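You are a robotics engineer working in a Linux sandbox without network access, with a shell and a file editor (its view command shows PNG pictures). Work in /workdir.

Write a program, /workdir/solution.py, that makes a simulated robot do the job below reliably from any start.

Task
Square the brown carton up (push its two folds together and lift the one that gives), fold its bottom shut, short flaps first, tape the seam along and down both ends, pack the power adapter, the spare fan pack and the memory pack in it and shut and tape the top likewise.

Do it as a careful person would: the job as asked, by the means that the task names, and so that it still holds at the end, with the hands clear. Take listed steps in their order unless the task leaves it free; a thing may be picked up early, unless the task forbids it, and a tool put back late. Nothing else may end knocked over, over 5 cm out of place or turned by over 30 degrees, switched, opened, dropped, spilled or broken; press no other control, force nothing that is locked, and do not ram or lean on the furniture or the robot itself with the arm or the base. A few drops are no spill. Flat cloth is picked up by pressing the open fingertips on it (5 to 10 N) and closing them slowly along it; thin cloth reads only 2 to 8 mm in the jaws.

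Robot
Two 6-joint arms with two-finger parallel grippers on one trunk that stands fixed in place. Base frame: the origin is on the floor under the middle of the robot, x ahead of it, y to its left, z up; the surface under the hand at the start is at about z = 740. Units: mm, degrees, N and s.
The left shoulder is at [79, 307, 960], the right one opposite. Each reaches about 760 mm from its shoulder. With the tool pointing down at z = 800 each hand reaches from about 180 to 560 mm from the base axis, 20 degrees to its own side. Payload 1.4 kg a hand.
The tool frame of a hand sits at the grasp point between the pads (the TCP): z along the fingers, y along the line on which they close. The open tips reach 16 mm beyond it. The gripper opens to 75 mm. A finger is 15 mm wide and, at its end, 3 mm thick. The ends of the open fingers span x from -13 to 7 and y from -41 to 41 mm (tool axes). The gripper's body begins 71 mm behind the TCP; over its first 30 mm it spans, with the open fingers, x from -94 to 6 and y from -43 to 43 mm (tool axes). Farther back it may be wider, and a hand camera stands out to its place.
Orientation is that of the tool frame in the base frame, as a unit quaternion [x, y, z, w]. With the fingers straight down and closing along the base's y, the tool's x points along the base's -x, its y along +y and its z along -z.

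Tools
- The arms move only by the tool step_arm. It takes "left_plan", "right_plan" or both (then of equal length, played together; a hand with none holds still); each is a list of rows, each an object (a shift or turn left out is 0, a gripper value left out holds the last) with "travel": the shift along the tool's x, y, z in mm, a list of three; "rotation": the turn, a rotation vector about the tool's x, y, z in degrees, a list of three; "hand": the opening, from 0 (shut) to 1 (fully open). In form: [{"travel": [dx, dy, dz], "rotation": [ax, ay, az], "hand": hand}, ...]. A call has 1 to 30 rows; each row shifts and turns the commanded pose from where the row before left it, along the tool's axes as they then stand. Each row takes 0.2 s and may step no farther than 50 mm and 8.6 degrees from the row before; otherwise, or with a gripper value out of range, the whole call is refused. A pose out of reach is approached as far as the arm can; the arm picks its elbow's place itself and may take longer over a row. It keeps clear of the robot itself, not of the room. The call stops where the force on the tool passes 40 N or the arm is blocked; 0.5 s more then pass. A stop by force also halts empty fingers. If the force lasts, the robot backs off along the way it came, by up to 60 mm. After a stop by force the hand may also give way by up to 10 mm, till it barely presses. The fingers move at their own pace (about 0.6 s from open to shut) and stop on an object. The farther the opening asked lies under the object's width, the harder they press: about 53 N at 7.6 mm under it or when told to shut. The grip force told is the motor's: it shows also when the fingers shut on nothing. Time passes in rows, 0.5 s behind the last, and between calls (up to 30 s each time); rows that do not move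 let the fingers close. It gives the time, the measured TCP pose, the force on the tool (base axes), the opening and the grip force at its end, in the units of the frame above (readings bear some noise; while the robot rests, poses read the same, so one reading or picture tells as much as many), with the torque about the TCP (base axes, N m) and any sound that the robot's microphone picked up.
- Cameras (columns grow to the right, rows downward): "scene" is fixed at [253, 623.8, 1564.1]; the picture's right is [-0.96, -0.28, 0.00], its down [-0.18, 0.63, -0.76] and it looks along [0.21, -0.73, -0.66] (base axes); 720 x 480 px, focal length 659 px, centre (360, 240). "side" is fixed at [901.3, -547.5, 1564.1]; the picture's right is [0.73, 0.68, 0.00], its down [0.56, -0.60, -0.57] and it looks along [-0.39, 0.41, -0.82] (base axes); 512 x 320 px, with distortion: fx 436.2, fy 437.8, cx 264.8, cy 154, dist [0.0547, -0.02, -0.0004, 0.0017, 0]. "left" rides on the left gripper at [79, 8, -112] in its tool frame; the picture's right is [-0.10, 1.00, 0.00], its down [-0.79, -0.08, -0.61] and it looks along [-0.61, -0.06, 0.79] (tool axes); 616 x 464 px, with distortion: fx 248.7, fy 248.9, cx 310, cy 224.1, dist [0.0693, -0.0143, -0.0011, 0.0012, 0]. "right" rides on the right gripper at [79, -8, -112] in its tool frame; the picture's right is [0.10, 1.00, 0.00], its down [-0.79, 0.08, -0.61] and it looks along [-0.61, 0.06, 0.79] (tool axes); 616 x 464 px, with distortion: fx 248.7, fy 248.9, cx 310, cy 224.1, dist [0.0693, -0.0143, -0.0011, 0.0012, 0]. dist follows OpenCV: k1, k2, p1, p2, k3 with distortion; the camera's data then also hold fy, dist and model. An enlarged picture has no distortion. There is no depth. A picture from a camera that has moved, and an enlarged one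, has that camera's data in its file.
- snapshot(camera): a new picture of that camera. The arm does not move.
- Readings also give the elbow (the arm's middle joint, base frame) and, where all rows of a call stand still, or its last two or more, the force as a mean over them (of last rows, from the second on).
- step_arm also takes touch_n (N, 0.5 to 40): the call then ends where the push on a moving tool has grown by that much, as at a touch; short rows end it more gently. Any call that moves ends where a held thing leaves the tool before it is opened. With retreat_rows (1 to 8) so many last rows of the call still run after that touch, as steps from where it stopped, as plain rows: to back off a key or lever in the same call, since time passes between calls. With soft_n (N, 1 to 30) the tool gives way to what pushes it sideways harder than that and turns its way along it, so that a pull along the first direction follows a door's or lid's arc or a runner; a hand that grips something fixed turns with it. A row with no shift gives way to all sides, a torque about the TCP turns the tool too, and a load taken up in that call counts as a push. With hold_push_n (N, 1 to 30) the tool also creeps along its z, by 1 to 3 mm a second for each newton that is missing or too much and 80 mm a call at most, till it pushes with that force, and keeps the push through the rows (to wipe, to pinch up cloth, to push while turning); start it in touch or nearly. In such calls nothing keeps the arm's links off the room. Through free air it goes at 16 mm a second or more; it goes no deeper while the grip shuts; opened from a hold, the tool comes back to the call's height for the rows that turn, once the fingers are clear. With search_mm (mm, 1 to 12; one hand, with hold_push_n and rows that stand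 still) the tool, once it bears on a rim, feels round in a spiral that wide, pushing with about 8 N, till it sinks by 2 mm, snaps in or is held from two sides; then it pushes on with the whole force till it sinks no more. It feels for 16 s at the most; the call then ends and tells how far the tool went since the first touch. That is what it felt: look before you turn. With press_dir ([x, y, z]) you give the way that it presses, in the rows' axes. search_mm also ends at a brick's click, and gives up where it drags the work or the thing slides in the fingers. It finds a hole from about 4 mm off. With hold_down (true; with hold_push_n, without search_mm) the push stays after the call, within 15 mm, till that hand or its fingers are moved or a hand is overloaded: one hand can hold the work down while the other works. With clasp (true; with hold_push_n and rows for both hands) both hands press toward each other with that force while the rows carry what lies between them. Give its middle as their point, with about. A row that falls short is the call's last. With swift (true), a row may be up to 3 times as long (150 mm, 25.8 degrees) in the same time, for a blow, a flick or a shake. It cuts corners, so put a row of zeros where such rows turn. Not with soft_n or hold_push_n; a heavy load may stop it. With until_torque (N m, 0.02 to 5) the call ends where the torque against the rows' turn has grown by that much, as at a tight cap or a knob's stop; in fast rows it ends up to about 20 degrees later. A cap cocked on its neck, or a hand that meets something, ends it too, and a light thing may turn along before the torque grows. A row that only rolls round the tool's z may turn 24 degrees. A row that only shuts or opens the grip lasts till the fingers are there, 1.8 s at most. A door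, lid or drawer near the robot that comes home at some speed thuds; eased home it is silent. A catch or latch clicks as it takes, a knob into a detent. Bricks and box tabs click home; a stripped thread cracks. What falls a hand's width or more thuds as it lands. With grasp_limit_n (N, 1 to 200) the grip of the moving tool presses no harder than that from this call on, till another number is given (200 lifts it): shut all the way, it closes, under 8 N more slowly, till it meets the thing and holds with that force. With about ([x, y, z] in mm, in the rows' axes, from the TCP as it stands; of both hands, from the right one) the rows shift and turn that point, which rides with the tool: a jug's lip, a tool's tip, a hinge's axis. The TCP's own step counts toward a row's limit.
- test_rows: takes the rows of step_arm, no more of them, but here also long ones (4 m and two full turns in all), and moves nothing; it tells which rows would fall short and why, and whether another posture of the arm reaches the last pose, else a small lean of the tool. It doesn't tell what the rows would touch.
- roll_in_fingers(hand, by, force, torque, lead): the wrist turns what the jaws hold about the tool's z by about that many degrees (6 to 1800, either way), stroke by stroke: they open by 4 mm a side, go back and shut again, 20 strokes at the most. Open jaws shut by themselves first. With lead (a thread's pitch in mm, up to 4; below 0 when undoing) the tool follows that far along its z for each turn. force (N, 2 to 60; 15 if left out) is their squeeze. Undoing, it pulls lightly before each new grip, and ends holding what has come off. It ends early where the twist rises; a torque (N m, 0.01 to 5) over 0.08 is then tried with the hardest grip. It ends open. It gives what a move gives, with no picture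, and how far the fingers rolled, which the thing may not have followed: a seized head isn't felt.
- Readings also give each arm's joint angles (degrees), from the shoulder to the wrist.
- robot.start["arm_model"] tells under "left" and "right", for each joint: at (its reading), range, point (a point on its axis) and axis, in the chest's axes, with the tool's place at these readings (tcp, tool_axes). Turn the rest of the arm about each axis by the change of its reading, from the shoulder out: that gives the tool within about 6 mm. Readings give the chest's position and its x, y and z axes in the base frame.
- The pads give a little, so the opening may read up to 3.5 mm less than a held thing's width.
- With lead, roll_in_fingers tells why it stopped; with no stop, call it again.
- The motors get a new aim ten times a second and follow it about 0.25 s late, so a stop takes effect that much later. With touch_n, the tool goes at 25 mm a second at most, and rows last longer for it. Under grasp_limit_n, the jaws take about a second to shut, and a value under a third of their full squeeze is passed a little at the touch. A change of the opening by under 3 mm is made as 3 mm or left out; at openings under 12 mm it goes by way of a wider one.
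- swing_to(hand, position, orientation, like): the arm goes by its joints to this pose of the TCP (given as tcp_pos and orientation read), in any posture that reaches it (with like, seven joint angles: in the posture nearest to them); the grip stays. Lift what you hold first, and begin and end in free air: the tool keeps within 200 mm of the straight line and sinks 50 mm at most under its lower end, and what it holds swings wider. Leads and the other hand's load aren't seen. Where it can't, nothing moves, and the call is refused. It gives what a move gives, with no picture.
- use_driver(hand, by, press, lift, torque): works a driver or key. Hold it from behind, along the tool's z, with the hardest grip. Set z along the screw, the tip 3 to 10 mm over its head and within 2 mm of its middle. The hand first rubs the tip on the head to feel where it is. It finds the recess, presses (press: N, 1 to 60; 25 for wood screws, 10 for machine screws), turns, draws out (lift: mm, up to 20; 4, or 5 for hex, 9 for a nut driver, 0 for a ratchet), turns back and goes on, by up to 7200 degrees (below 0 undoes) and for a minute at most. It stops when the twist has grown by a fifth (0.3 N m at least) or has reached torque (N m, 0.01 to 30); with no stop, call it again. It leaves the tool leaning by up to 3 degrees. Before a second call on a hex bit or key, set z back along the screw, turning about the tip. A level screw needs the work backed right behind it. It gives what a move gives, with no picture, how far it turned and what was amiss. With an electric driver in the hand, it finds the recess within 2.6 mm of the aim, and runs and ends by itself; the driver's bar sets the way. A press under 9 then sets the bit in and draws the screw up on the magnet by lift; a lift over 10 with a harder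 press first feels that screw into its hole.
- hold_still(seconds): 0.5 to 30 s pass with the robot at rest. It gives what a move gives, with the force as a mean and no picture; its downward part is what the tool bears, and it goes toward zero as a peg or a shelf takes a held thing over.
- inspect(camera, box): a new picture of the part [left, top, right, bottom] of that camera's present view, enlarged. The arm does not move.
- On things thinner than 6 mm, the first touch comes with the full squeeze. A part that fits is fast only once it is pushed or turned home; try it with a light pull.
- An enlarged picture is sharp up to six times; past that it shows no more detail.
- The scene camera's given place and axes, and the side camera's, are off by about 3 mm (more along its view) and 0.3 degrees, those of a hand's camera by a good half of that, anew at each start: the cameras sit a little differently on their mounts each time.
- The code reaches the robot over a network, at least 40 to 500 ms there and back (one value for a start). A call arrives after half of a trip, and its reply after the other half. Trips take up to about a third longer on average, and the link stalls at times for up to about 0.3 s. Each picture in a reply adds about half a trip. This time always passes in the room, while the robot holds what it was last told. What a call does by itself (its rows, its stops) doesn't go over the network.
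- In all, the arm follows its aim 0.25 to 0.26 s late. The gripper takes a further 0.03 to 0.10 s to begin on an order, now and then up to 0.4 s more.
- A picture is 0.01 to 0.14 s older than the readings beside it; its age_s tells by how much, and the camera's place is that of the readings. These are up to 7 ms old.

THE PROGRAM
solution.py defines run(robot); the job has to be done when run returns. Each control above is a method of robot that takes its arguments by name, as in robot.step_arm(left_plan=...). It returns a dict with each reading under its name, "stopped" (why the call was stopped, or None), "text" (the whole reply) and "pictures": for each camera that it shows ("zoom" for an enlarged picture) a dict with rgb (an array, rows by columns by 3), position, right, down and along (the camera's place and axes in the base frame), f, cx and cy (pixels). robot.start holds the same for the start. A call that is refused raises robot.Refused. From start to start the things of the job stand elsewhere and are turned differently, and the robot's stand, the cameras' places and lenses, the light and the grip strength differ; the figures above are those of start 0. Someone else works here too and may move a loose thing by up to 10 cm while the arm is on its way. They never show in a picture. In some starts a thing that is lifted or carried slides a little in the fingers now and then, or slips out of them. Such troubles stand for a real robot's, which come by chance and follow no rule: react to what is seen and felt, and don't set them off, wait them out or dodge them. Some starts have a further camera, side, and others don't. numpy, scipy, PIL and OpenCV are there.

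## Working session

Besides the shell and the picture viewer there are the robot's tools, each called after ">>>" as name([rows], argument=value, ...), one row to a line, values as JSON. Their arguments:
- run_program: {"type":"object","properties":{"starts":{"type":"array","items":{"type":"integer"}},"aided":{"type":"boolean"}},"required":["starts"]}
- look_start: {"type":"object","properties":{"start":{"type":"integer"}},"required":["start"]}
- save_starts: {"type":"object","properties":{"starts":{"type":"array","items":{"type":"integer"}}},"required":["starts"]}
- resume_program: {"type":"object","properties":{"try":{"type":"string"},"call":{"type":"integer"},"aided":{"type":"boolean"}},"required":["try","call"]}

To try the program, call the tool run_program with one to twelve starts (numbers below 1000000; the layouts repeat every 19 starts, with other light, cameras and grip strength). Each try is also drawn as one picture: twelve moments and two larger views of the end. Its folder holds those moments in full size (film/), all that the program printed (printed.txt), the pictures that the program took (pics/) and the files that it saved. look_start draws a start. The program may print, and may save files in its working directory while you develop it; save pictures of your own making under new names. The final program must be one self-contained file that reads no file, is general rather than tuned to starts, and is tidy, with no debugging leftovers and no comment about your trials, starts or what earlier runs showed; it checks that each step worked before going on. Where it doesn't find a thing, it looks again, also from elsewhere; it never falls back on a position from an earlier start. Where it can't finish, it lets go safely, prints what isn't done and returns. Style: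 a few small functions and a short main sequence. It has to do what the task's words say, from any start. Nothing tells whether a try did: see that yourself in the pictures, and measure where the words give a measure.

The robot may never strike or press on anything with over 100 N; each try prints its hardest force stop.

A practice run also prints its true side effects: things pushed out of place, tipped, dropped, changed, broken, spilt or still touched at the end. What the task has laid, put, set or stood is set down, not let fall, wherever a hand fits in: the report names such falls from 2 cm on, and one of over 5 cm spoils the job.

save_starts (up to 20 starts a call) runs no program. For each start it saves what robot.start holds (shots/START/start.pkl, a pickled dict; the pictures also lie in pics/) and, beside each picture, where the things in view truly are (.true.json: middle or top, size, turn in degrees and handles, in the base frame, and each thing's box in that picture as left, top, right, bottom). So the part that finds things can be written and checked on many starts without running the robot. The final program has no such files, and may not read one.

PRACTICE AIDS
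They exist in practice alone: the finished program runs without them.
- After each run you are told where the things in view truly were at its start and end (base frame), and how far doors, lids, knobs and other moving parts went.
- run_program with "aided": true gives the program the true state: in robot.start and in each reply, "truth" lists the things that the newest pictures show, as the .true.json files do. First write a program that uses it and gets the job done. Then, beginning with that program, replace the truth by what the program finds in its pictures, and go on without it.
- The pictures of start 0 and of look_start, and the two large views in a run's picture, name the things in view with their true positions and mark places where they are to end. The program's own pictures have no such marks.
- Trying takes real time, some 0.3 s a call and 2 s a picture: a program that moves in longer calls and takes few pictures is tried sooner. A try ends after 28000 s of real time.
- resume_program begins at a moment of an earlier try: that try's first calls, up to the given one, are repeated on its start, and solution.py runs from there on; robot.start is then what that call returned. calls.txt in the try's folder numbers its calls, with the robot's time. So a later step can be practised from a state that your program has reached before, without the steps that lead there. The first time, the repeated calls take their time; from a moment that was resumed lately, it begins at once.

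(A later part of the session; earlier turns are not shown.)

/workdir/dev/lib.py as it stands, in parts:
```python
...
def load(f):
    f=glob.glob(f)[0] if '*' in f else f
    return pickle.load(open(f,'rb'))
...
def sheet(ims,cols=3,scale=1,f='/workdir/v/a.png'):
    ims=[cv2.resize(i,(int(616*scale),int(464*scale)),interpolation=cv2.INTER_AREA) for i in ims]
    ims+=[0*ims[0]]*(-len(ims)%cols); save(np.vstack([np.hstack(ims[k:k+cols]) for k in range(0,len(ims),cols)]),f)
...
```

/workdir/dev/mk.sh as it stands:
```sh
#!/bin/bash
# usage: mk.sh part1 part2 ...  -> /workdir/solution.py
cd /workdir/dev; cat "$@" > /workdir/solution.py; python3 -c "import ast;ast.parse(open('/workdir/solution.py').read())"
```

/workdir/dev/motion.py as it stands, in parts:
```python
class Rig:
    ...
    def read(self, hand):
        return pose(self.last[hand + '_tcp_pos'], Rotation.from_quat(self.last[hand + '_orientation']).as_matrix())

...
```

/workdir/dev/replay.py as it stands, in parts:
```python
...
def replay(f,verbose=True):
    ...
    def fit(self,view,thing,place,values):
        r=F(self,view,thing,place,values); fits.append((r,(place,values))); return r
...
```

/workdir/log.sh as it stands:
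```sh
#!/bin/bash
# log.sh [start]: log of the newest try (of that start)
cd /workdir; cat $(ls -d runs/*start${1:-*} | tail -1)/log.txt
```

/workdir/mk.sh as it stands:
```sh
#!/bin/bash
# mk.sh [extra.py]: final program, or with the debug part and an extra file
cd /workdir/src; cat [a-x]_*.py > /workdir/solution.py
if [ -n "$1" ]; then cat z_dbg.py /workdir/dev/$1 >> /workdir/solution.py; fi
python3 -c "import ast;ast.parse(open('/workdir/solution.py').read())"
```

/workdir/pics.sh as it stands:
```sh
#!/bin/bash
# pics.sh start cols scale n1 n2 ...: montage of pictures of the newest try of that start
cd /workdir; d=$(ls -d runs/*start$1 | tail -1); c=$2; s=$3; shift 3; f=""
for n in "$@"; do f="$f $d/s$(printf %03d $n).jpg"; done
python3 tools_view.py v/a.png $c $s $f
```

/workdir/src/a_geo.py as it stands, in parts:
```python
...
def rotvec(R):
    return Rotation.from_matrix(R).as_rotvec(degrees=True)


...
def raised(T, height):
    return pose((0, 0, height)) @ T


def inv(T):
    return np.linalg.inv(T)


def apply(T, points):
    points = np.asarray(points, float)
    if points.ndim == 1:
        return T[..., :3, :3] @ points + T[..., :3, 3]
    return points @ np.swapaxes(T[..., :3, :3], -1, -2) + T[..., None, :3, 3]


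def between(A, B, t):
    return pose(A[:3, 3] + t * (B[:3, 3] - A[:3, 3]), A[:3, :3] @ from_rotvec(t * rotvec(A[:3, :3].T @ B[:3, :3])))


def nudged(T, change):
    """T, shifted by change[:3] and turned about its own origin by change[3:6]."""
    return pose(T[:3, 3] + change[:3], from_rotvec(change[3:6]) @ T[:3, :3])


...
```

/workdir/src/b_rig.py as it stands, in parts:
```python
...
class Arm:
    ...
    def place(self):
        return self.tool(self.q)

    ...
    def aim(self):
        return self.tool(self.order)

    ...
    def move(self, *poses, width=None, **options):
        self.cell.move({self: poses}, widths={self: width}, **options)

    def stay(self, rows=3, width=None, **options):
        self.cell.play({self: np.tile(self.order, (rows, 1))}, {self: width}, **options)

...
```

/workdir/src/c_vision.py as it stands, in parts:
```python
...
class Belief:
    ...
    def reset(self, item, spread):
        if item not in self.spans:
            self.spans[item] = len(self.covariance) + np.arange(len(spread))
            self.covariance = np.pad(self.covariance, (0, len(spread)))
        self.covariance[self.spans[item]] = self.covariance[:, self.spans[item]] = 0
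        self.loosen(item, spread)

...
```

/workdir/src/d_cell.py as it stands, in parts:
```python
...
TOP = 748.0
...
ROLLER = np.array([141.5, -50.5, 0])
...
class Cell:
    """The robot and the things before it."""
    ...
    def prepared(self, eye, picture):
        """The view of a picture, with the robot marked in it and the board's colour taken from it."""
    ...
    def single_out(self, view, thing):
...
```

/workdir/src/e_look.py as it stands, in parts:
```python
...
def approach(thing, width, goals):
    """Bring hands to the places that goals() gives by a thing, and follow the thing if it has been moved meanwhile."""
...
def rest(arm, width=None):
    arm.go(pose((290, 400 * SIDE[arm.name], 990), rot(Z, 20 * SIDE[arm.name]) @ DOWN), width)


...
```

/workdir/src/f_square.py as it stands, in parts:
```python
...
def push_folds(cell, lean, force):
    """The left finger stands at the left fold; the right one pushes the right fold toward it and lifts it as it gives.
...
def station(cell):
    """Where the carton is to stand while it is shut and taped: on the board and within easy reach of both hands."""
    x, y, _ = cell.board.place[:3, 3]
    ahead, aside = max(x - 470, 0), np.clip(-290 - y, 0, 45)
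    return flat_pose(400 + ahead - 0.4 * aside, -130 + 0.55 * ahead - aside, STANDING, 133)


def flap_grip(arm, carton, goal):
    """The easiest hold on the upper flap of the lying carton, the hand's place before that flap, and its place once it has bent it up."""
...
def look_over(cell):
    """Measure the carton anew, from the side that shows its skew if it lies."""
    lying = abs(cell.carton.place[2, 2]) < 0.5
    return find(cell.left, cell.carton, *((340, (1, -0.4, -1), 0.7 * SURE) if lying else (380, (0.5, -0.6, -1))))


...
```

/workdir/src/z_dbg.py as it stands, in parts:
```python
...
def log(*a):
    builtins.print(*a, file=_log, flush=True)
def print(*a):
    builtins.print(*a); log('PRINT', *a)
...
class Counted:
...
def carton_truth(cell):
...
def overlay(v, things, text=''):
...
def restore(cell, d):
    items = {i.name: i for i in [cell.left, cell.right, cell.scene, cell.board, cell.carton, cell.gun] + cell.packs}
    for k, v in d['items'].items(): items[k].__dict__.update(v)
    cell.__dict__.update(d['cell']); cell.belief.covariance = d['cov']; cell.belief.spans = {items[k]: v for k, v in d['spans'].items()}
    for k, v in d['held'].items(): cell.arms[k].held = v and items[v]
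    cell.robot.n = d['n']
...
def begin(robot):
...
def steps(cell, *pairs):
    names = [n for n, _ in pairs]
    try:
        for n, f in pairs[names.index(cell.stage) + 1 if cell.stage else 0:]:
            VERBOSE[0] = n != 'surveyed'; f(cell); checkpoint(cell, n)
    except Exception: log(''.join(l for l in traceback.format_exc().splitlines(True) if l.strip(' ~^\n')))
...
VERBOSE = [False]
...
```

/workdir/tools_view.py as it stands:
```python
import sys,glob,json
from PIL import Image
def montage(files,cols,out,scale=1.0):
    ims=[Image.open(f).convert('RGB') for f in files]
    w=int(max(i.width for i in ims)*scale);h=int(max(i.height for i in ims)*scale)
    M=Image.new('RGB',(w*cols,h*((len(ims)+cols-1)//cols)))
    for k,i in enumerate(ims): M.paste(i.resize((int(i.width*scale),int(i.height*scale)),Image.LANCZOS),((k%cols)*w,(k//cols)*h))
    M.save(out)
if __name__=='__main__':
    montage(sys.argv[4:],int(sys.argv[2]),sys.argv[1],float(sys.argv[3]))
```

```bash
cd /workdir && for s in 9 5 2; do echo "== $s"; ./log.sh $s | sed -n '/CHECKPOINT taped /,/CHECKPOINT turned/p' | cut -c1-150; done; echo; ./log.sh 8 | sed -n '/CHECKPOINT standing/,$p' | grep -v "^see" | cut -c1-150 | head -24;  ./log.sh 5 | sed -n '/CHECKPOINT standing/,$p' | grep -v "^see" | cut -c1-150 | head -14
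```

```text
== 9
CHECKPOINT taped 215 t 459.3
see73 scene carton 0.87/69 d5.7 err 4,0,0,0 T 2,93,90,90,90 E 2,90,90,87,89
see74 left carton NO
see75 right carton 0.99/135 d2.0 err 3,0,0,-1 T 2,93,90,90,90 E 2,90,90,87,90
[221] l 116,46,-24 F10,-1,-1 r -110,54,-29 F-5,0,1 | 491,-74,871 y135 t1 2,93,90,90,90
[223] l 115,47,-20 F6,-1,1 r -111,54,-28 F-9,-1,-1 | 466,-95,912 y136 t33 2,93,90,90,90
[225] l 114,13,-19 F11,7,-1 r -113,-3,-12 F-10,3,0 | 555,-20,842 y135 t9 2,92,90,90,90
[226] l 161,55,-9 F-1,-1,0 w1 r -163,12,-10 F-2,-1,1 | 550,-16,841 y134 t8 2,92,90,90,90
see76 left carton NO
see77 left carton NO
see78 scene carton NO
see79 left carton 0.71/91 d3.6 err -29,-47,-46,5 T 2,92,90,90,90 E -1,0,5,5,1
CHECKPOINT turned 234 t 511.8
== 5
CHECKPOINT taped 221 t 510.3
see70 scene carton 0.89/125 d2.4 err 1,2,0,0 T 0,96,90,90,90 E 0,90,90,85,90
see71 left carton 0.77/128 d1.9 err 1,2,0,0 T 0,96,90,90,90 E 0,90,90,85,90
see72 right carton 0.95/128 d1.5 err 1,2,0,0 T 0,96,90,90,90 E 0,90,90,85,90
[227] l 113,52,-25 F9,0,0 r -113,54,-29 F-6,0,0 | 437,-112,870 y133 t0 0,96,90,90,90
[229] l 112,59,-22 F8,0,0 r -113,56,-24 F-8,0,1 | 370,-171,859 y133 t21 0,94,90,90,90
[231] l 114,-56,24 F9,0,1 r -112,-54,29 F-4,3,1 | 450,-103,795 y134 t0 0,0,0,?,1
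[232] l 165,-57,78 F0,0,0 r -161,-53,82 F5,1,1 | 450,-103,795 y134 t0 0,0,0,1,1
see73 left carton 0.92/127 d2.3 err 2,0,0,0 T 0,0,0,1,1 E 0,-1,-1,2,1
CHECKPOINT turned 235 t 554.3
== 2
CHECKPOINT taped 225 t 530.1
see72 scene carton 0.95/37 d5.9 err 2,1,0,0 T 0,94,90,90,90 E 0,90,90,90,89
see73 left carton 0.88/152 d2.2 err 2,2,0,0 T 0,94,90,90,90 E 0,90,90,89,89
see74 right carton 0.97/121 d1.8 err 1,1,1,0 T 0,94,90,90,90 E 0,90,90,89,89
[231] l 112,46,-14 F9,-1,0 r -114,57,-19 F-8,1,2 | 419,-145,869 y135 t0 0,94,90,90,90
[233] l 112,60,-10 F10,0,1 r -115,51,-13 F-10,-1,1 | 352,-204,866 y133 t15 0,92,90,90,90
[235] l 114,-37,4 F8,0,1 r -113,-38,9 F-4,0,1 | 449,-118,813 y133 t14 0,0,0,?,1
[236] l 166,-31,86 F-1,0,-1 r -161,-34,77 F0,1,0 | 448,-116,795 y133 t0 0,0,0,1,1
see75 left carton 0.78/120 d3.1 err 3,2,1,0 T 0,0,0,1,1 E 0,0,0,1,1
CHECKPOINT turned 239 t 575.8

CHECKPOINT standing 114 t 249.8
[119] r 131,17,106 F0,1,-1 | 382,-162,869 y133 t0 8,0,0,0,-1
[120] r 86,22,66 F2,-1,12 | 386,-164,869 y133 t0 8,48,0,-6,-1
[121] r 118,14,156 F0,2,-2 | 392,-173,869 y133 t0 3,22,0,-1,-1
[127] r 122,21,110 F-1,-1,1 w75 | 392,-173,869 y133 t0 3,23,0,-1,-1
[128] r 75,24,21 F-3,-1,16 w75 | 362,-140,896 y133 t18 2,118,0,-1,-1
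[129] r 89,25,28 F-2,2,17 w46 | 367,-146,894 y132 t16 3,119,0,-1,-1
[130] r 104,25,34 F0,1,20 w12 | 367,-145,894 y133 t15 3,125,0,-1,-1
[131] r 97,23,16 F2,0,2 w75 | 390,-173,869 y133 t0 3,120,0,-1,-1
[132] r 97,22,150 F1,0,-1 w75 | 390,-173,869 y133 t0 3,72,0,-1,-1
[138] r 122,21,107 F0,-2,1 w75 | 390,-173,869 y133 t0 3,72,0,-1,-1
[139] r 95,20,5 F-1,1,3 w75 | 390,-173,869 y133 t0 3,127,0,-1,-1
[140] r 90,21,0 F1,-3,4 w43 | 389,-172,869 y133 t0 2,137,0,-1,-1
[141] r 108,22,-1 F-1,0,3 w10 | 394,-174,869 y133 t0 0,171,0,-1,-1
[142] r 97,24,7 F1,0,1 w75 | 394,-174,869 y133 t0 1,126,0,-1,-1
[143] r 99,22,151 F0,1,0 w75 | 393,-173,869 y133 t0 1,94,0,-1,-1
[149] r 123,20,107 F0,-1,1 w75 | 393,-173,869 y133 t0 1,94,0,-1,-1
[150] r 94,20,2 F0,1,2 w75 | 393,-173,869 y133 t0 1,128,0,-1,-1
[151] r 91,22,-1 F1,1,0 w43 | 391,-170,869 y133 t0 2,138,0,-1,-1
[152] r 109,23,-3 F-1,0,2 w10 | 398,-172,870 y134 t0 1,171,0,-1,-1
[153] r 96,24,8 F0,0,0 w75 | 398,-172,869 y134 t0 1,125,0,-1,-1
[154] r 99,22,151 F1,0,-1 w75 | 396,-171,869 y134 t0 2,99,0,-1,-1
[160] r 122,20,106 F0,0,0 w75 | 396,-171,869 y134 t0 2,99,0,-1,-1
[161] r 95,20,2 F-1,-2,2 w75 | 396,-171,869 y134 t0 2,129,0,-1,-1
CHECKPOINT standing 93 t 201.9
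[98] r 134,13,106 F0,2,-1 | 428,-108,869 y133 t0 8,0,0,0,0
[99] r 86,16,65 F3,-3,9 | 431,-109,869 y133 t0 5,49,0,-3,0
[100] r 120,12,158 F0,-1,-1 | 436,-117,869 y133 t0 3,23,0,-2,0
[106] r 128,18,107 F0,-1,1 w74 | 436,-117,869 y133 t0 3,23,0,-2,0
[107] r 100,20,6 F0,1,3 w74 | 437,-117,869 y133 t0 2,127,0,-2,0
[108] r 91,21,-1 F0,3,1 w45 | 435,-115,869 y133 t0 3,136,0,-2,0
      [109] stopped in row 8 (right hand): the held thing left the tool; the commanded pose is now the measured one
[110] r 110,21,-2 F0,-1,2 w9 | 438,-116,869 y134 t0 1,172,0,-1,0
[111] r 97,21,9 F0,-1,0 w75 | 438,-116,869 y134 t0 1,124,0,-1,0
[112] r 100,21,150 F0,2,-1 w75 | 439,-115,869 y134 t0 1,96,0,-1,0
[118] r -131,12,108 F1,2,-1 | 439,-115,869 y134 t0 1,96,0,-1,0
[119] r -69,9,61 F0,-1,10 | 440,-111,869 y134 t0 2,96,66,-1,-1
[120] r -114,13,155 F-1,-3,2 | 434,-109,869 y133 t0 1,96,32,-1,-1
```

View /workdir/runs/072_start9/film.png

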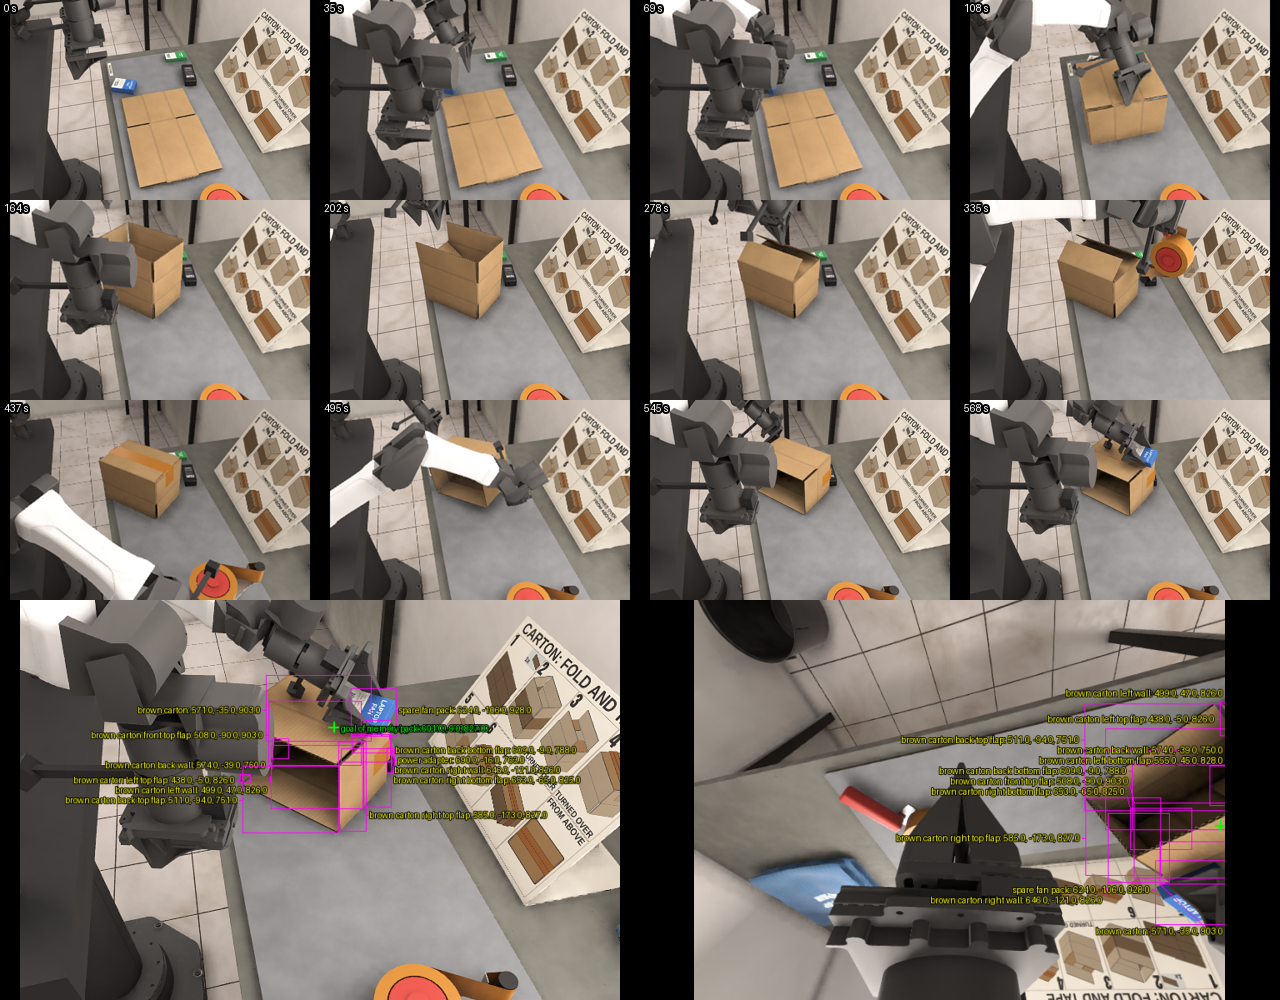

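```bash
cd /workdir && for s in 3 5 8 7 2 9; do echo "== $s"; ./log.sh $s | sed -n '/CHECKPOINT room/,/CHECKPOINT standing/p' | cut -c1-130 | tail -13; done
```

```text
== 3
[87] r -190,-128,-4 F3,-2,-3 | 475,-39,827 y88 t0 1,1,0,0,0
see40 left carton 0.93/152 d2.4 err 2,-1,-1,0 T 1,1,0,0,0 E 1,1,1,0,0
see41 scene carton 1.00/137 d2.0 err 2,1,-1,0 T 2,1,0,0,0 E 1,1,1,0,1
see42 left carton 0.99/163 d1.9 err 2,1,0,0 T 2,1,0,0,0 E 1,1,1,0,1
[94] l 3,-86,83 F1,0,3 w60 | 476,-42,826 y87 t1 4,1,0,0,0
[95] l -3,-94,99 F0,1,-1 w3 | 484,-45,838 y85 t9 9,1,0,0,-20
[96] l -3,-93,98 F0,0,-1 w3 | 484,-44,839 y86 t9 9,1,0,0,-20
[98] l -5,-86,99 F4,1,-2 w3 | 431,-101,899 y133 t7 9,1,0,0,-7
[99] l -18,-73,101 F0,-1,3 w3 | 440,-99,875 y133 t3 20,1,0,0,0
[100] l -9,-69,99 F0,-1,1 w40 | 443,-99,869 y133 t0 17,1,0,0,-4
[101] l 39,-65,157 F-1,0,0 w40 | 443,-99,869 y133 t0 17,1,0,0,-4
see43 left carton 0.95/146 d2.5 err 3,1,0,0 T 17,1,0,0,-4 E 17,1,0,-1,-3
CHECKPOINT standing 103 t 253.4
== 5
see37 left carton 0.94/131 d2.6 err 2,-1,-1,0 T 1,0,0,0,0 E 2,0,1,0,0
see38 scene carton 0.89/172 d2.0 err 1,1,0,0 T 1,0,0,0,0 E 2,0,1,0,0
see39 left carton 0.97/164 d2.4 err 1,1,0,0 T 1,0,0,0,0 E 2,0,1,-1,0
[82] l 2,-78,83 F2,-1,2 w60 | 472,-83,827 y90 t0 1,0,0,0,0
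[83] l 2,-75,90 F1,0,-1 w12 | 474,-82,831 y90 t3 1,0,0,0,-2
[84] l 0,-85,89 F0,0,-1 w3 | 471,-84,833 y90 t6 3,0,0,0,-12
[86] l -3,-80,92 F0,0,-1 w3 | 424,-107,916 y133 t3 3,0,0,0,-2
[87] l -9,-80,92 F0,0,0 w3 | 425,-109,871 y133 t1 8,0,0,0,0
[88] l -7,-76,91 F0,-1,0 w40 | 428,-108,869 y133 t0 8,0,0,0,0
[89] l 37,-75,157 F1,1,-1 w40 | 428,-108,869 y133 t0 8,0,0,0,0
see40 left carton 0.95/123 d5.0 err 3,-1,0,0 T 8,0,0,0,0 E 8,0,2,1,0
see41 left carton 0.99/141 d2.7 err 3,-1,0,0 T 8,0,0,0,0 E 8,-2,3,1,0
CHECKPOINT standing 93 t 201.9
== 8
see45 left carton 0.99/158 d2.8 err 0,-3,-1,0 T 1,0,0,0,0 E 2,0,0,0,0
see46 scene carton 0.95/82 d3.8 err 0,-1,-1,0 T 1,0,0,0,0 E 2,0,0,0,0
see47 left carton 0.98/167 d2.6 err 1,-1,-1,0 T 1,0,0,0,0 E 2,0,0,-1,0
[103] l 1,-78,86 F2,0,1 w60 | 384,-243,827 y90 t0 1,0,0,0,0
[104] l 0,-80,89 F0,1,-2 w8 | 384,-243,829 y90 t2 2,0,0,0,-9
[105] l -1,-85,88 F-1,-1,-1 w3 | 381,-243,830 y91 t4 2,0,0,0,-14
[107] l -3,-79,89 F4,0,-3 w2 | 377,-161,918 y133 t3 3,0,0,0,-2
[108] l -8,-77,89 F0,0,1 w2 | 380,-164,871 y133 t2 8,0,0,0,-1
[109] l -7,-72,91 F0,-1,0 w40 | 382,-162,869 y133 t0 8,0,0,0,-1
[110] l 37,-72,155 F-1,-1,-1 w40 | 382,-162,869 y133 t0 8,0,0,0,-1
see48 left carton 0.98/108 d5.3 err 3,-2,0,0 T 8,0,0,0,-1 E 10,0,0,-1,0
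see49 left carton 0.92/134 d2.5 err 3,-4,0,0 T 8,0,0,0,-1 E 8,0,1,0,0
CHECKPOINT standing 114 t 249.8
== 7
[57] r -187,-130,4 F1,1,0 | 396,-37,827 y75 t0 2,0,0,0,0
see33 left carton 0.92/184 d2.5 err 2,-3,-1,0 T 2,0,0,0,0 E 2,0,1,0,0
see34 scene carton 0.99/172 d2.7 err 1,-1,-1,0 T 2,0,0,0,0 E 2,0,1,0,0
see35 left carton 0.99/187 d2.2 err 1,-2,0,0 T 2,0,0,0,0 E 2,0,1,0,0
[64] l 4,-83,88 F2,-1,2 w60 | 401,-43,826 y76 t1 5,0,0,0,0
[65] l 5,-74,105 F1,0,1 w18 | 411,-46,839 y75 t7 5,0,0,0,0
[66] l -1,-102,101 F0,0,-1 w3 | 411,-50,838 y73 t10 11,0,0,0,-26
[68] l -5,-88,106 F3,0,-3 w3 | 397,-115,889 y133 t10 11,0,0,0,-10
[69] l -15,-71,108 F-1,-2,3 w3 | 409,-115,871 y133 t2 19,0,0,0,-1
[70] l -11,-59,97 F0,-1,0 w40 | 414,-109,871 y133 t2 19,0,0,0,-5
[71] l 33,-47,155 F1,0,-2 w40 | 414,-101,869 y133 t0 14,0,0,0,-6
see36 left carton 0.94/130 d3.0 err 1,-3,0,0 T 14,0,0,0,-6 E 14,0,1,0,-5
CHECKPOINT standing 73 t 156.1
== 2
see38 scene carton 0.99/175 d1.9 err 1,1,0,0 T 2,0,0,0,0 E 2,0,1,0,0
see39 left carton 0.88/147 d1.5 err 2,1,0,0 T 2,0,0,0,0 E 2,0,1,0,0
see40 scene carton 0.83/150 d2.2 err 2,7,0,0 T 6,0,0,1,1 E 2,0,1,0,0
see41 left carton 0.76/101 d2.8 err 2,6,1,0 T 6,0,0,1,1 E 2,0,1,0,0
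[84] l 9,-77,84 F1,-2,0 w60 | 331,-36,826 y89 t0 6,0,0,1,1
[85] l 8,-78,90 F0,0,0 w19 | 333,-35,831 y88 t3 6,0,0,1,-1
[86] l 6,-88,91 F0,0,-1 w3 | 332,-37,830 y89 t5 8,0,0,1,-14
[88] l 3,-82,94 F5,1,-3 w3 | 396,-127,914 y133 t3 8,0,0,1,-2
[89] l -4,-78,96 F-3,0,4 w3 | 397,-127,870 y133 t1 13,0,0,1,1
[90] l -1,-78,93 F0,0,1 w40 | 398,-128,869 y133 t0 13,0,0,1,1
[91] l 42,-76,154 F1,0,0 w40 | 398,-128,869 y133 t0 13,0,0,1,1
see42 left carton 0.96/137 d2.9 err 4,-1,0,0 T 13,0,0,1,1 E 13,-1,0,1,1
CHECKPOINT standing 93 t 201.4
== 9
see36 left carton 0.99/125 d2.7 err 5,-2,1,0 T 2,0,0,0,0 E 2,0,1,0,1
see37 scene carton 0.94/119 d2.6 err 3,-1,0,0 T 2,0,0,0,0 E 2,0,1,0,0
see38 left carton 0.99/163 d2.2 err 3,-1,0,0 T 2,0,0,0,0 E 2,0,1,-1,1
[68] l 1,-80,85 F2,0,1 w60 | 527,-157,827 y88 t0 2,0,0,0,0
[69] l 0,-78,90 F0,0,0 w18 | 528,-157,829 y88 t1 2,0,0,0,-1
[70] l 0,-88,88 F0,-1,0 w3 | 526,-158,832 y88 t5 3,0,0,0,-12
[72] l -5,-80,93 F5,1,-3 w3 | 481,-75,918 y134 t2 3,0,0,0,-2
[73] l -9,-77,93 F-1,0,4 w3 | 485,-75,870 y134 t0 7,0,0,0,0
[74] l -7,-77,94 F0,0,0 w40 | 486,-75,869 y134 t0 7,0,0,0,0
[75] l 38,-75,154 F0,-1,1 w40 | 486,-75,869 y134 t0 7,0,0,0,0
see39 left carton 0.97/114 d4.8 err 4,-3,0,0 T 7,0,0,0,0 E 7,0,1,0,0
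see40 left carton 0.90/105 d2.6 err 4,-4,0,0 T 7,0,0,0,0 E 7,0,2,1,0
CHECKPOINT standing 79 t 167.7
```

```bash
cd /workdir && ls runs/072_start5 | grep -v "^s[0-9]" | head -20; sed -n '84,90p' runs/072_start5/calls.txt | cut -c1-300; cat dev/replay.py; cat dev/t8.py | head -40
```

```text
calls.txt
cp_packed.pkl
cp_room.pkl
cp_shut.pkl
cp_standing.pkl
cp_surveyed.pkl
cp_taped.pkl
cp_turned.pkl
film
film.png
log.txt
pics
printed.txt
solution.py
84 178.5 s step_arm
85 185.3 s step_arm
86 187.1 s step_arm
87 190.0 s step_arm
88 191.8 s step_arm
89 193.8 s step_arm
90 197.8 s step_arm
"""replay.py RUN n1 n2 ...: redo logged looks offline"""
import sys,os
exec(open('/workdir/dev/lib.py').read())
os.chdir('/tmp'); _ov=overlay
src=open('/workdir/src/z_dbg.py').read(); exec(src[:src.index('_see, _update')]); print=builtins.print
def replay(f,verbose=True):
    d=load(f); st=d['state']; c=Cell(Counted(type('R',(),dict(start=st['cell']['last'],Refused=None)))); restore(c,st)
    t={i.name:i for i in [c.board,c.carton,c.gun]+c.packs}[d['thing']]; eye=c.scene if d['eye']=='scene' else c.arms[d['eye']]
    v=c.prepared(eye,d['picture']); fits=[]; F=Belief.fit
    def fit(self,view,thing,place,values):
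        r=F(self,view,thing,place,values); fits.append((r,(place,values))); return r
    Belief.fit=fit; r=c.see(v,t,*d['args'],**d['options']); Belief.fit=F
    if verbose: print(f[-8:-4],t.name,[(round(a.share,2),a.count) for a,_ in fits],round(r,1),against_truth(t))
    if r>1e9 and fits:
        a,p=max(fits,key=lambda p:p[0].share*p[0].count); t.place,t.values=p; t.correct(a.change)
    return c,v,t,r
if __name__=='__main__':
    ims=[]
    for n in sys.argv[2:]:
        c,v,t,r=replay(glob.glob(f'/workdir/runs/{sys.argv[1]}*/s{int(n):03d}.pkl')[0])
        ims+=[overlay(v,[t],n),np.uint8(255*t.colours(v)[0]*(0.5+0.5*v.free))[...,None].repeat(3,2)]
    sheet(ims,4 if len(ims)>2 else 2,0.75 if len(ims)>2 else 1.2)
exec(open('/workdir/dev/fake.py').read())
log=lambda *a:0; ints=lambda v:''; tape_shows=lambda a:0; lies_inside=lambda p:True
import traceback
_sa=Ideal.step_arm
def sa(s,**k):
    _sa(s,**k)
    if k.get('grasp_limit_n')==40: s.w['left']=3
    return s.reply()
Ideal.step_arm=sa
Arm.pushing=lambda s,T,f,p=None:T
for s in range(19):
    c=ideal_cell(s); t0=time.time(); low=[99,99]; big={}
    rows=Arm.rows; eased=Arm.eased
    def e(self,T,*a,**k):
        E=eased(self,T,*a,**k); n=[f.name for f in traceback.extract_stack() if f.name in ('fold_short','crease_left_flap','fold_long','fold_long_flaps','shut_flaps','push_folds')][-1]
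        big[n]=max(big.get(n,0),round(np.linalg.norm(nudge_between(T,E)[3:]))); return E
    Arm.eased=e
    try:
        survey(c)
        push_folds(c,3,22); c.carton.values[0]=0; stand_up(c); shut_flaps(c); a=big; big={}
        c.carton.place[2,3]=UPRIGHT; c.carton.values=np.r_[0,np.zeros(4),np.full(4,90.)]; shut_flaps(c)
        print(s,list(a.values()),list(big.values()),c.robot.rows,c.robot.calls,c.robot.pics,round(time.time()-t0))
    except Trouble as e: print(s,e,[(f.name,f.lineno) for f in traceback.extract_tb(e.__traceback__)[1:4]])
    Arm.eased=eased
```

```bash
cd /workdir && cat > dev/x3.py <<'EOF'
def square(cell):
    while cell.carton.values[0] >= 3:
        push_folds(cell, 3, 22); rest(cell.right); look_over(cell)
def show(cell, tag):
    t = carton_truth(cell); a = cell.left; g = station(cell)
    log(tag, 'hand-aim', (inv(g) @ a.place)[:3, 3] - (inv(g) @ a.aim)[:3, 3], 'hand', (inv(g) @ a.place)[:3, 3], 'rot', rotvec(g[:3, :3].T @ a.place[:3, :3] @ a.aim[:3, :3].T @ g[:3, :3]),
        'carton', (inv(g) @ t[0])[:3, 3], rotvec((inv(g) @ t[0])[:3, :3]), t[1][[0, 4]])
def stand(cell):
    VERBOSE[0] = False
    arm, carton, goal = cell.left, cell.carton, station(cell)
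    approach(carton, 60, lambda: {arm: flap_grip(arm, carton, goal)[1]})
    hold, before, bent = flap_grip(arm, carton, goal)
    log('hold', hold[:3, 2], rotvec((inv(carton.place) @ bent @ inv(hold))[:3, :3]))
    arm.move(raised(bent, -15), step=12); show(cell, 'in')
    arm.move(bent, width=0, step=4, grasp_limit_n=40); show(cell, 'up')
    arm.stay(4); show(cell, 'shut')
    arm.held, arm.hold = carton, hold
    hanging = bent @ inv(hold)
    hanging[2, 3] = TOP + 195
    for t in np.linspace(0, 1, 5):
        arm.move(between(hanging, raised(goal, 60), t) @ hold, step=12, turn=4); show(cell, t)
    for h in (40, 25, 15, 8, 3, -1):
        arm.move(raised(goal, h) @ hold, step=6); show(cell, h)
    arm.held = None
    arm.stay(4, 40); show(cell, 'open')
def run(robot):
    steps(begin(robot), ('room', None), ('square', square), ('x', stand))
EOF
./mk.sh x3.py
```

```text
(no output)
```

>>> resume_program(try="072_start3", call=60, aided=true)

```text
start 3: the program ran to its end; ended at 220 s after 35 calls; force stops 0; side effects: none; picture: runs/073_start3/film.png
truly, at the start (base frame, mm): brown carton middle [475.0, -74.0, 750.0], turned -90.0 degrees; power adapter middle [617.0, 122.0, 763.0], turned -73.0 degrees; brown carton inside top [436.0, -74.0, 826.0], turned -90.0 degrees; spare fan pack middle [390.0, 85.0, 761.0], turned 96.0 degrees; memory pack middle [596.0, 264.0, 758.0], turned 158.0 degrees; brown carton left bottom flap middle [395.0, -40.0, 756.0], turned to 0.0 degrees (shut 90.0, open 0.0); brown carton front bottom flap middle [392.0, -75.0, 750.0], turned to 0.0 degrees (shut 90.0, open 0.0); brown carton back bottom flap middle [393.0, -225.0, 759.0], turned to 0.0 degrees (shut 90.0, open 0.0); brown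 carton left wall middle [475.0, -39.0, 756.0], turned to 2.0 degrees (shut 90.0, open 0.0); brown carton back wall middle [477.0, -224.0, 759.0], turned to 178.0 degrees (shut 90.0, open 0.0); grey work board middle [506.0, -149.0, 744.0], turned -90.0 degrees; brown carton left top flap middle [555.0, -38.0, 756.0], turned to 0.0 degrees (shut 90.0, open 0.0); brown carton front top flap middle [559.0, -73.0, 750.0], turned to 0.0 degrees (shut 90.0, open 0.0); brown carton back top flap middle [560.0, -223.0, 759.0], turned to 0.0 degrees (shut 90.0, open 0.0)
truly, at the end (base frame, mm): brown carton middle [375.0, -141.0, 869.0], turned -47.0 degrees; power adapter middle [599.0, 133.0, 763.0], turned -89.0 degrees; brown carton inside top [431.0, -89.0, 909.0], turned -47.0 degrees; spare fan pack middle [432.0, 133.0, 761.0], turned 96.0 degrees; memory pack middle [596.0, 264.0, 758.0], turned 158.0 degrees; brown carton back bottom flap middle [505.0, -56.0, 953.0], turned to -2.0 degrees (shut 90.0, open 0.0); brown carton back wall middle [504.0, -57.0, 869.0], turned to 100.6 degrees (shut 90.0, open 0.0); brown carton left bottom flap middle [363.0, -18.0, 949.0], turned to 0.0 degrees (shut 90.0, open 0.0); brown carton right bottom flap middle [516.0, -181.0, 949.0], turned to -0.0 degrees (shut 90.0, open 0.0); brown carton front bottom flap middle [375.0, -141.0, 953.0], turned to 0.0 degrees (shut 90.0, open 0.0); brown carton left wall middle [363.0, -18.0, 869.0], turned to 79.4 degrees (shut 90.0, open 0.0); brown carton right wall middle [516.0, -181.0, 869.0], turned to 79.4 degrees (shut 90.0, open 0.0); brown carton back top flap middle [504.0, -57.0, 786.0], turned to 0.1 degrees (shut 90.0, open 0.0); brown carton left top flap middle [363.0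, -18.0, 790.0], turned to 0.0 degrees (shut 90.0, open 0.0); brown carton right top flap middle [516.0, -181.0, 790.0], turned to 0.0 degrees (shut 90.0, open 0.0); brown carton front top flap middle [376.0, -141.0, 786.0], turned to 1.8 degrees (shut 90.0, open 0.0)
truly, parts that move: brown carton left bottom flap turns from 90 (shut) to 0 (open) degrees: 0 at the start, 0 to 0 on the way, 0 at the end; brown carton front bottom flap turns from 90 (shut) to 0 (open) degrees: 0 at the start, 0 to 0 on the way, 0 at the end; brown carton back bottom flap turns from 90 (shut) to 0 (open) degrees: 0 at the start, -16.2 to 0 on the way, -2 at the end; brown carton left wall turns from 90 (shut) to 0 (open) degrees: 2 at the start, 2 to 135 on the way, 79.4 at the end; brown carton back wall turns from 90 (shut) to 0 (open) degrees: 178 at the start, 45 to 178 on the way, 100.6 at the end; brown carton left top flap turns from 90 (shut) to 0 (open) degrees: 0 at the start, 0 to 0 on the way, 0 at the end; brown carton front top flap turns from 90 (shut) to 0 (open) degrees: 0 at the start, 0 to 5.1 on the way, 1.8 at the end; brown carton back top flap turns from 90 (shut) to 0 (open) degrees: 0 at the start, 0 to 0.1 on the way, 0.1 at the end
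```

```bash
cd /workdir && ./log.sh 3 | sed -n '/CHECKPOINT square/,$p' | cut -c1-200
```

```text
CHECKPOINT square 77 t 180.1
see5 scene carton 0.99/135 d2.0 err 1,2,0,0 T 1,0,0,0,0 E 1,0,1,0,0
see6 left carton 0.99/170 d2.0 err 1,2,0,0 T 1,0,0,0,0 E 1,0,1,-1,0
hold [-0.8  0.  -0.6] [27. -0.  0.]
in hand-aim [0.4 1.6 2.6] hand [ 93.  -14.2  45.2] rot [0.3 0.1 0.1] carton [ 18.6 -71.2 -42.3] [-85.2  34.1 -34.1] [0.9 0. ]
up hand-aim [ 1.6  1.9 -6.9] hand [ 94.2 -13.9  50.7] rot [ 0.  -1.3 -0.1] carton [ 15.5 -74.2 -34.5] [-81.5  32.6 -34.9] [ 1. -1.]
shut hand-aim [-5.6  0.7 12.7] hand [ 87.  -15.1  70.3] rot [-2.2  2.4 -0.4] carton [ 15.  -72.2 -35. ] [-78.6  31.9 -36. ] [  3.  -16.2]
0.0 hand-aim [  2.    0.9 -14.4] hand [ 94.6 -14.9 172.2] rot [-0.1 -2.5  0.2] carton [ 47.7 -53.4  53.4] [-62.6  23.1 -39.2] [ 3.  -4.2]
0.25 hand-aim [ 1.9  3.3 -8.9] hand [ 67.4 -25.5 182.7] rot [ 0.1 -1.8 -0.5] carton [ 37.7 -37.8  52.8] [-47.5  17.7 -29.6] [ 3.  -4.2]
0.5 hand-aim [ 2.5  3.9 -8.1] hand [ 44.9 -41.4 180.3] rot [ 0.  -1.4 -0.4] carton [ 29.3 -25.3  48.5] [-33.1  11.1 -19.8] [ 3.  -4.2]
0.75 hand-aim [ 3.   1.3 -7. ] hand [ 27.6 -60.8 169.9] rot [-0.2 -1.5  0.1] carton [ 20.6 -13.3  44.4] [-18.9   4.4  -9.7] [ 3.  -4.3]
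1.0 hand-aim [ 2.7  2.  -4.9] hand [ 15.4 -74.6 152.9] rot [-0.4 -1.3 -0.1] carton [10.1  0.1 39.8] [-5.2 -2.2 -0.1] [ 3.  -4.9]
40 hand-aim [ 2.8  1.3 -3. ] hand [ 15.5 -75.3 134.9] rot [-0.3 -1.6  0. ] carton [10.   0.1 21.8] [-5.2 -2.2 -0.1] [ 3.  -4.9]
25 hand-aim [ 0.8  0.8 -1.2] hand [ 13.4 -75.7 121.6] rot [-0.4 -0.8 -0.1] carton [8.8 0.4 9.8] [-5.2 -1.4 -0.1] [ 5.1 -4.8]
15 hand-aim [-1.9  0.2  4.9] hand [ 10.7 -76.3 117.8] rot [-0.4  0.3  0.1] carton [ 7.7 -1.4  6.3] [-4.  -0.1  0.4] [ 8.2 -4.1]
8 hand-aim [-2.5 -0.3  7.2] hand [ 10.2 -76.9 113. ] rot [-0.5  0.8  0.1] carton [ 8.1 -2.7  3.2] [-2.4 -0.1  0.4] [ 9.  -2.3]
3 hand-aim [-3.1 -2.5 10.4] hand [  9.5 -79.  111.3] rot [-0.7  1.1  0.3] carton [ 7.3 -4.   3.3] [-1.6  0.8  0.4] [ 9.7 -1.4]
-1 hand-aim [-4.1 -3.3 12.4] hand [  8.5 -79.9 109.2] rot [-0.8  1.5  0.3] carton [ 7.4 -5.2  2.3] [-0.8  0.8  0.4] [10.7 -0.5]
open hand-aim [-2.7 -2.9  7.3] hand [  9.9 -79.4 104.2] rot [-0.7  0.6  0.5] carton [ 6.2 -8.1  0. ] [0.  0.  0.4] [10.6 -2. ]
CHECKPOINT x 95 t 219.5
```

```bash
cd /workdir && ./pics.sh 2 3 0.7 87 88 89 90 91 93
```

```text
(no output)
```

View /workdir/v/a.png

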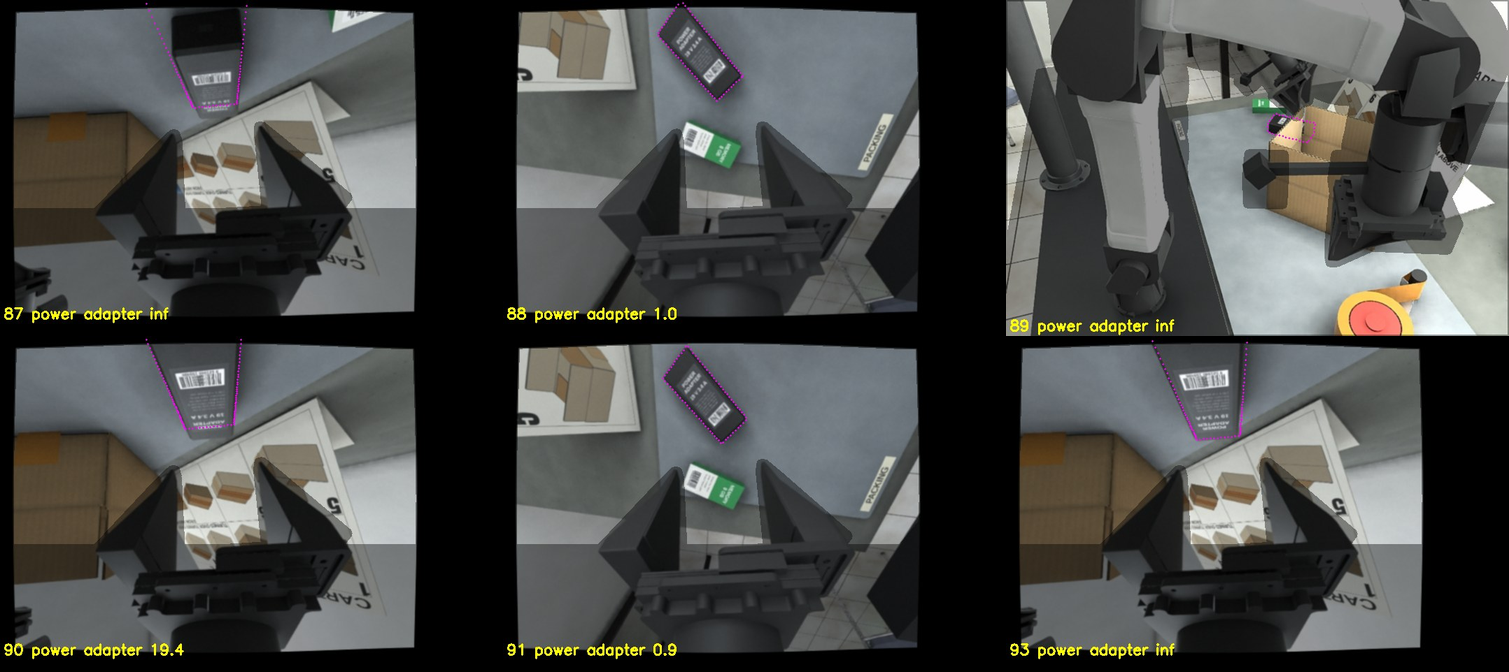

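```bash
cd /workdir && cat dev/lib.py | head -30; for s in 2 5 7 9; do ./log.sh $s | sed -n '/CHECKPOINT shut /,/CHECKPOINT taped/p' | grep -B1 -A1 "^see.*carton" | head -6 | cut -c1-120; done; python3 - <<'EOF'
import pickle
d=pickle.load(open('/workdir/runs/072_start5/s062.pkl','rb'))
print([t for t in d['state']['cell']['last']['truth'] if 'gun' in t['name']])
EOF
```

```text
import glob
for _f in sorted(glob.glob('/workdir/src/[a-x]_*.py')): exec(compile(open(_f).read(),_f,'exec'))
import pickle,json,time
from PIL import Image
np.set_printoptions(precision=1, suppress=True, linewidth=220)
def load(f):
    f=glob.glob(f)[0] if '*' in f else f
    return pickle.load(open(f,'rb'))
def save(im,f='/workdir/v/a.png'): Image.fromarray(np.asarray(im).astype(np.uint8)).save(f)
def sheet(ims,cols=3,scale=1,f='/workdir/v/a.png'):
    ims=[cv2.resize(i,(int(616*scale),int(464*scale)),interpolation=cv2.INTER_AREA) for i in ims]
    ims+=[0*ims[0]]*(-len(ims)%cols); save(np.vstack([np.hstack(ims[k:k+cols]) for k in range(0,len(ims),cols)]),f)
def things(s):
    d={}
    for k in (s%19,s%19+19):
        for f in glob.glob(f'/workdir/shots/{k}/pics/*.true.json'):
            for t in json.load(open(f))['things']: d.setdefault(t['name'],t)
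    return d
class Fake:
    def __init__(s,start): s.start=start
def overlay(v,things,text=''):
    im=(v.rgb*(0.55+0.45*v.inside[...,None])).astype(np.uint8).copy()
    for t in things:
        if t.place is None: continue
        parts=[apply(inv(v.place)@t.place,p) for p in t.parts()]
        e,s,n=outline(v,parts,3)
        for p in outline_pixels(v,parts,e,s): im[int(round(p[1])),int(round(p[0]))]=(255,0,255)
    cv2.putText(im,text,(5,im.shape[0]-8),0,0.7,(255,255,0),2)
    return im
FLAT_R=np.array([[0,0,-1.],[1,0,0],[0,-1,0]])
[168] r -202,97,-29 F2,-1,-4 w22 | 415,-140,869 y133 t0 0,94,87,52,50
see66 scene carton 0.91/176 d2.3 err 2,2,0,0 T 0,94,87,52,50 E 0,90,85,54,51
see67 left carton 0.80/189 d1.6 err 2,1,0,0 T 0,94,87,52,50 E 0,90,85,53,51
see68 right carton NO
[175] l 67,-4,72 F-1,1,4 w72 | 414,-140,869 y134 t0 0,94,88,62,63
--
[168] r -347,62,-27 F1,0,-4 w22 | 434,-110,869 y133 t0 0,?,87,52,?
see65 scene carton 0.98/53 d2.8 err 2,2,0,0 T 0,96,87,52,50 E 0,90,85,52,50
see66 left carton 1.00/248 d1.7 err 2,1,0,0 T 0,96,87,52,50 E 0,90,85,52,50
see67 right carton NO
[175] l 68,-2,71 F-1,-1,3 w72 | 434,-110,869 y133 t0 0,96,88,64,62
--
[158] r -199,100,-30 F0,0,-6 w22 | 451,-131,869 y136 t0 0,90,87,53,48
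see64 scene carton 0.84/144 d2.7 err 2,-1,0,0 T 0,90,87,53,48 E 1,90,85,54,49
see65 left carton 0.87/218 d1.7 err 1,-1,0,0 T 0,90,87,53,48 E 1,90,85,54,49
see66 right carton NO
[165] l 67,-3,69 F-1,0,4 w72 | 451,-131,869 y136 t0 0,90,88,65,62
[161] r -472,187,-28 F0,0,-5 w22 | 
see68 scene carton 0.96/187 d2.7 err 4,0,0,-1 T 2,93,89,53,49 E 2,90,85,54,49
see69 left carton 0.92/200 d1.6 err 4,-1,0,0 T 2,93,89,53,49 E 2,90,85,54,49
see70 right carton NO
[168] l 67,-4,73 F1,0,4 w72 | 483,-70,869 y134 t0 2,93,89,64,61
--
[{'name': 'red tape gun', 'centre': [499.0, -493.0, 777.0], 'size': [307.0, 125.0, 58.0], 'yaw': 54.0, 'tilt': 0, 'foot_top_z': [748.0, 806.0], 'handles': [[458.0, -578.0, 777.0]]}]
```

```bash
cd /workdir && cat > dev/t11.py <<'EOF'
exec(open('/workdir/dev/replay.py').read().split("if __name__")[0])
ims=[]
for run,ns in (('072_start2',(66,67,68)),('072_start5',(65,66,67)),('072_start7',(64,65,66)),('072_start9',(68,69,70))):
    for n in ns:
        d=load(f'/workdir/runs/{run}/s{n:03d}.pkl'); st=d['state']; c=Cell(Counted(type('R',(),dict(start=st['cell']['last'],Refused=None)))); restore(c,st)
        eye=c.scene if d['eye']=='scene' else c.arms[d['eye']]; v=c.prepared(eye,d['picture']); g=c.gun; P=g.place
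        c.belief.reset(g,(5,5,5,5,5,5)); c.single_out(v,g); f=c.belief.fit(v,g,g.place,g.values)
        g.place=nudged(P,f.change); C=c.carton.place
        print(run,d['eye'],round(f.share,2),f.count,rotvec((inv(P)@g.place)[:3,:3]),'roller',C[:3,:3].T@(apply(g.place,ROLLER)-apply(P,ROLLER)),np.sqrt(np.diag(f.covariance)))
        ims.append(overlay(v,[g],str(n)))
sheet(ims,3,0.75)
EOF
python3 dev/t11.py
```

```text
072_start2 scene 0.28 19 [0.7 1.1 2.3] roller [-6.  -3.3 -2.4] [3.8 3.5 4.1 2.3 2.9 2.7]
072_start2 left 0.74 35 [-0.3 -0.7  0.2] roller [-1.2  1.2 -0.1] [3.9 4.4 3.5 3.9 3.6 4. ]
072_start2 right 0.95 140 [ 0.7 -2.4 -0.4] roller [ 0.6  4.1 -2.2] [1.  0.6 0.3 0.5 0.7 2. ]
072_start5 scene 0.92 73 [ 1.4 -0.6 -1.2] roller [0.4 0.7 0.3] [1.9 2.9 3.8 1.  0.6 2.1]
072_start5 left 0.79 37 [-0.1 -0.3  0.6] roller [-2.7 -1.1  1.7] [4.1 4.4 3.4 4.  3.7 4.1]
072_start5 right 0.95 140 [ 0.4 -2.  -0.6] roller [1.6 0.4 1.6] [0.9 0.6 0.3 0.6 0.8 1.9]
072_start7 scene 0.59 68 [ 1.6 -0.1 -0.7] roller [ 1.   0.  -0.4] [3.  2.1 2.  1.8 2.1 1.8]
072_start7 left 0.73 35 [-0.4 -0.3  0.3] roller [-1.5  0.3 -0.6] [4.  4.3 5.6 3.8 3.7 3.7]
072_start7 right 0.94 136 [ 0.  -1.4  0.6] roller [-0.3 -0.1 -0.4] [1.  0.6 0.3 0.6 0.8 1.7]
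072_start9 scene 0.84 52 [ 0.7 -1.3  0.9] roller [-4.3  3.  -1.3] [3.1 3.7 2.4 3.9 3.6 3.3]
072_start9 left 0.8 37 [ 0.4 -0.2  0.3] roller [-1.2 -2.3  0.1] [4.  4.2 4.  3.7 3.5 3.7]
072_start9 right 0.98 140 [ 0.3 -2.8 -0.4] roller [-0.4  1.  -1.4] [1.  0.6 0.3 0.5 0.7 1.9]
```

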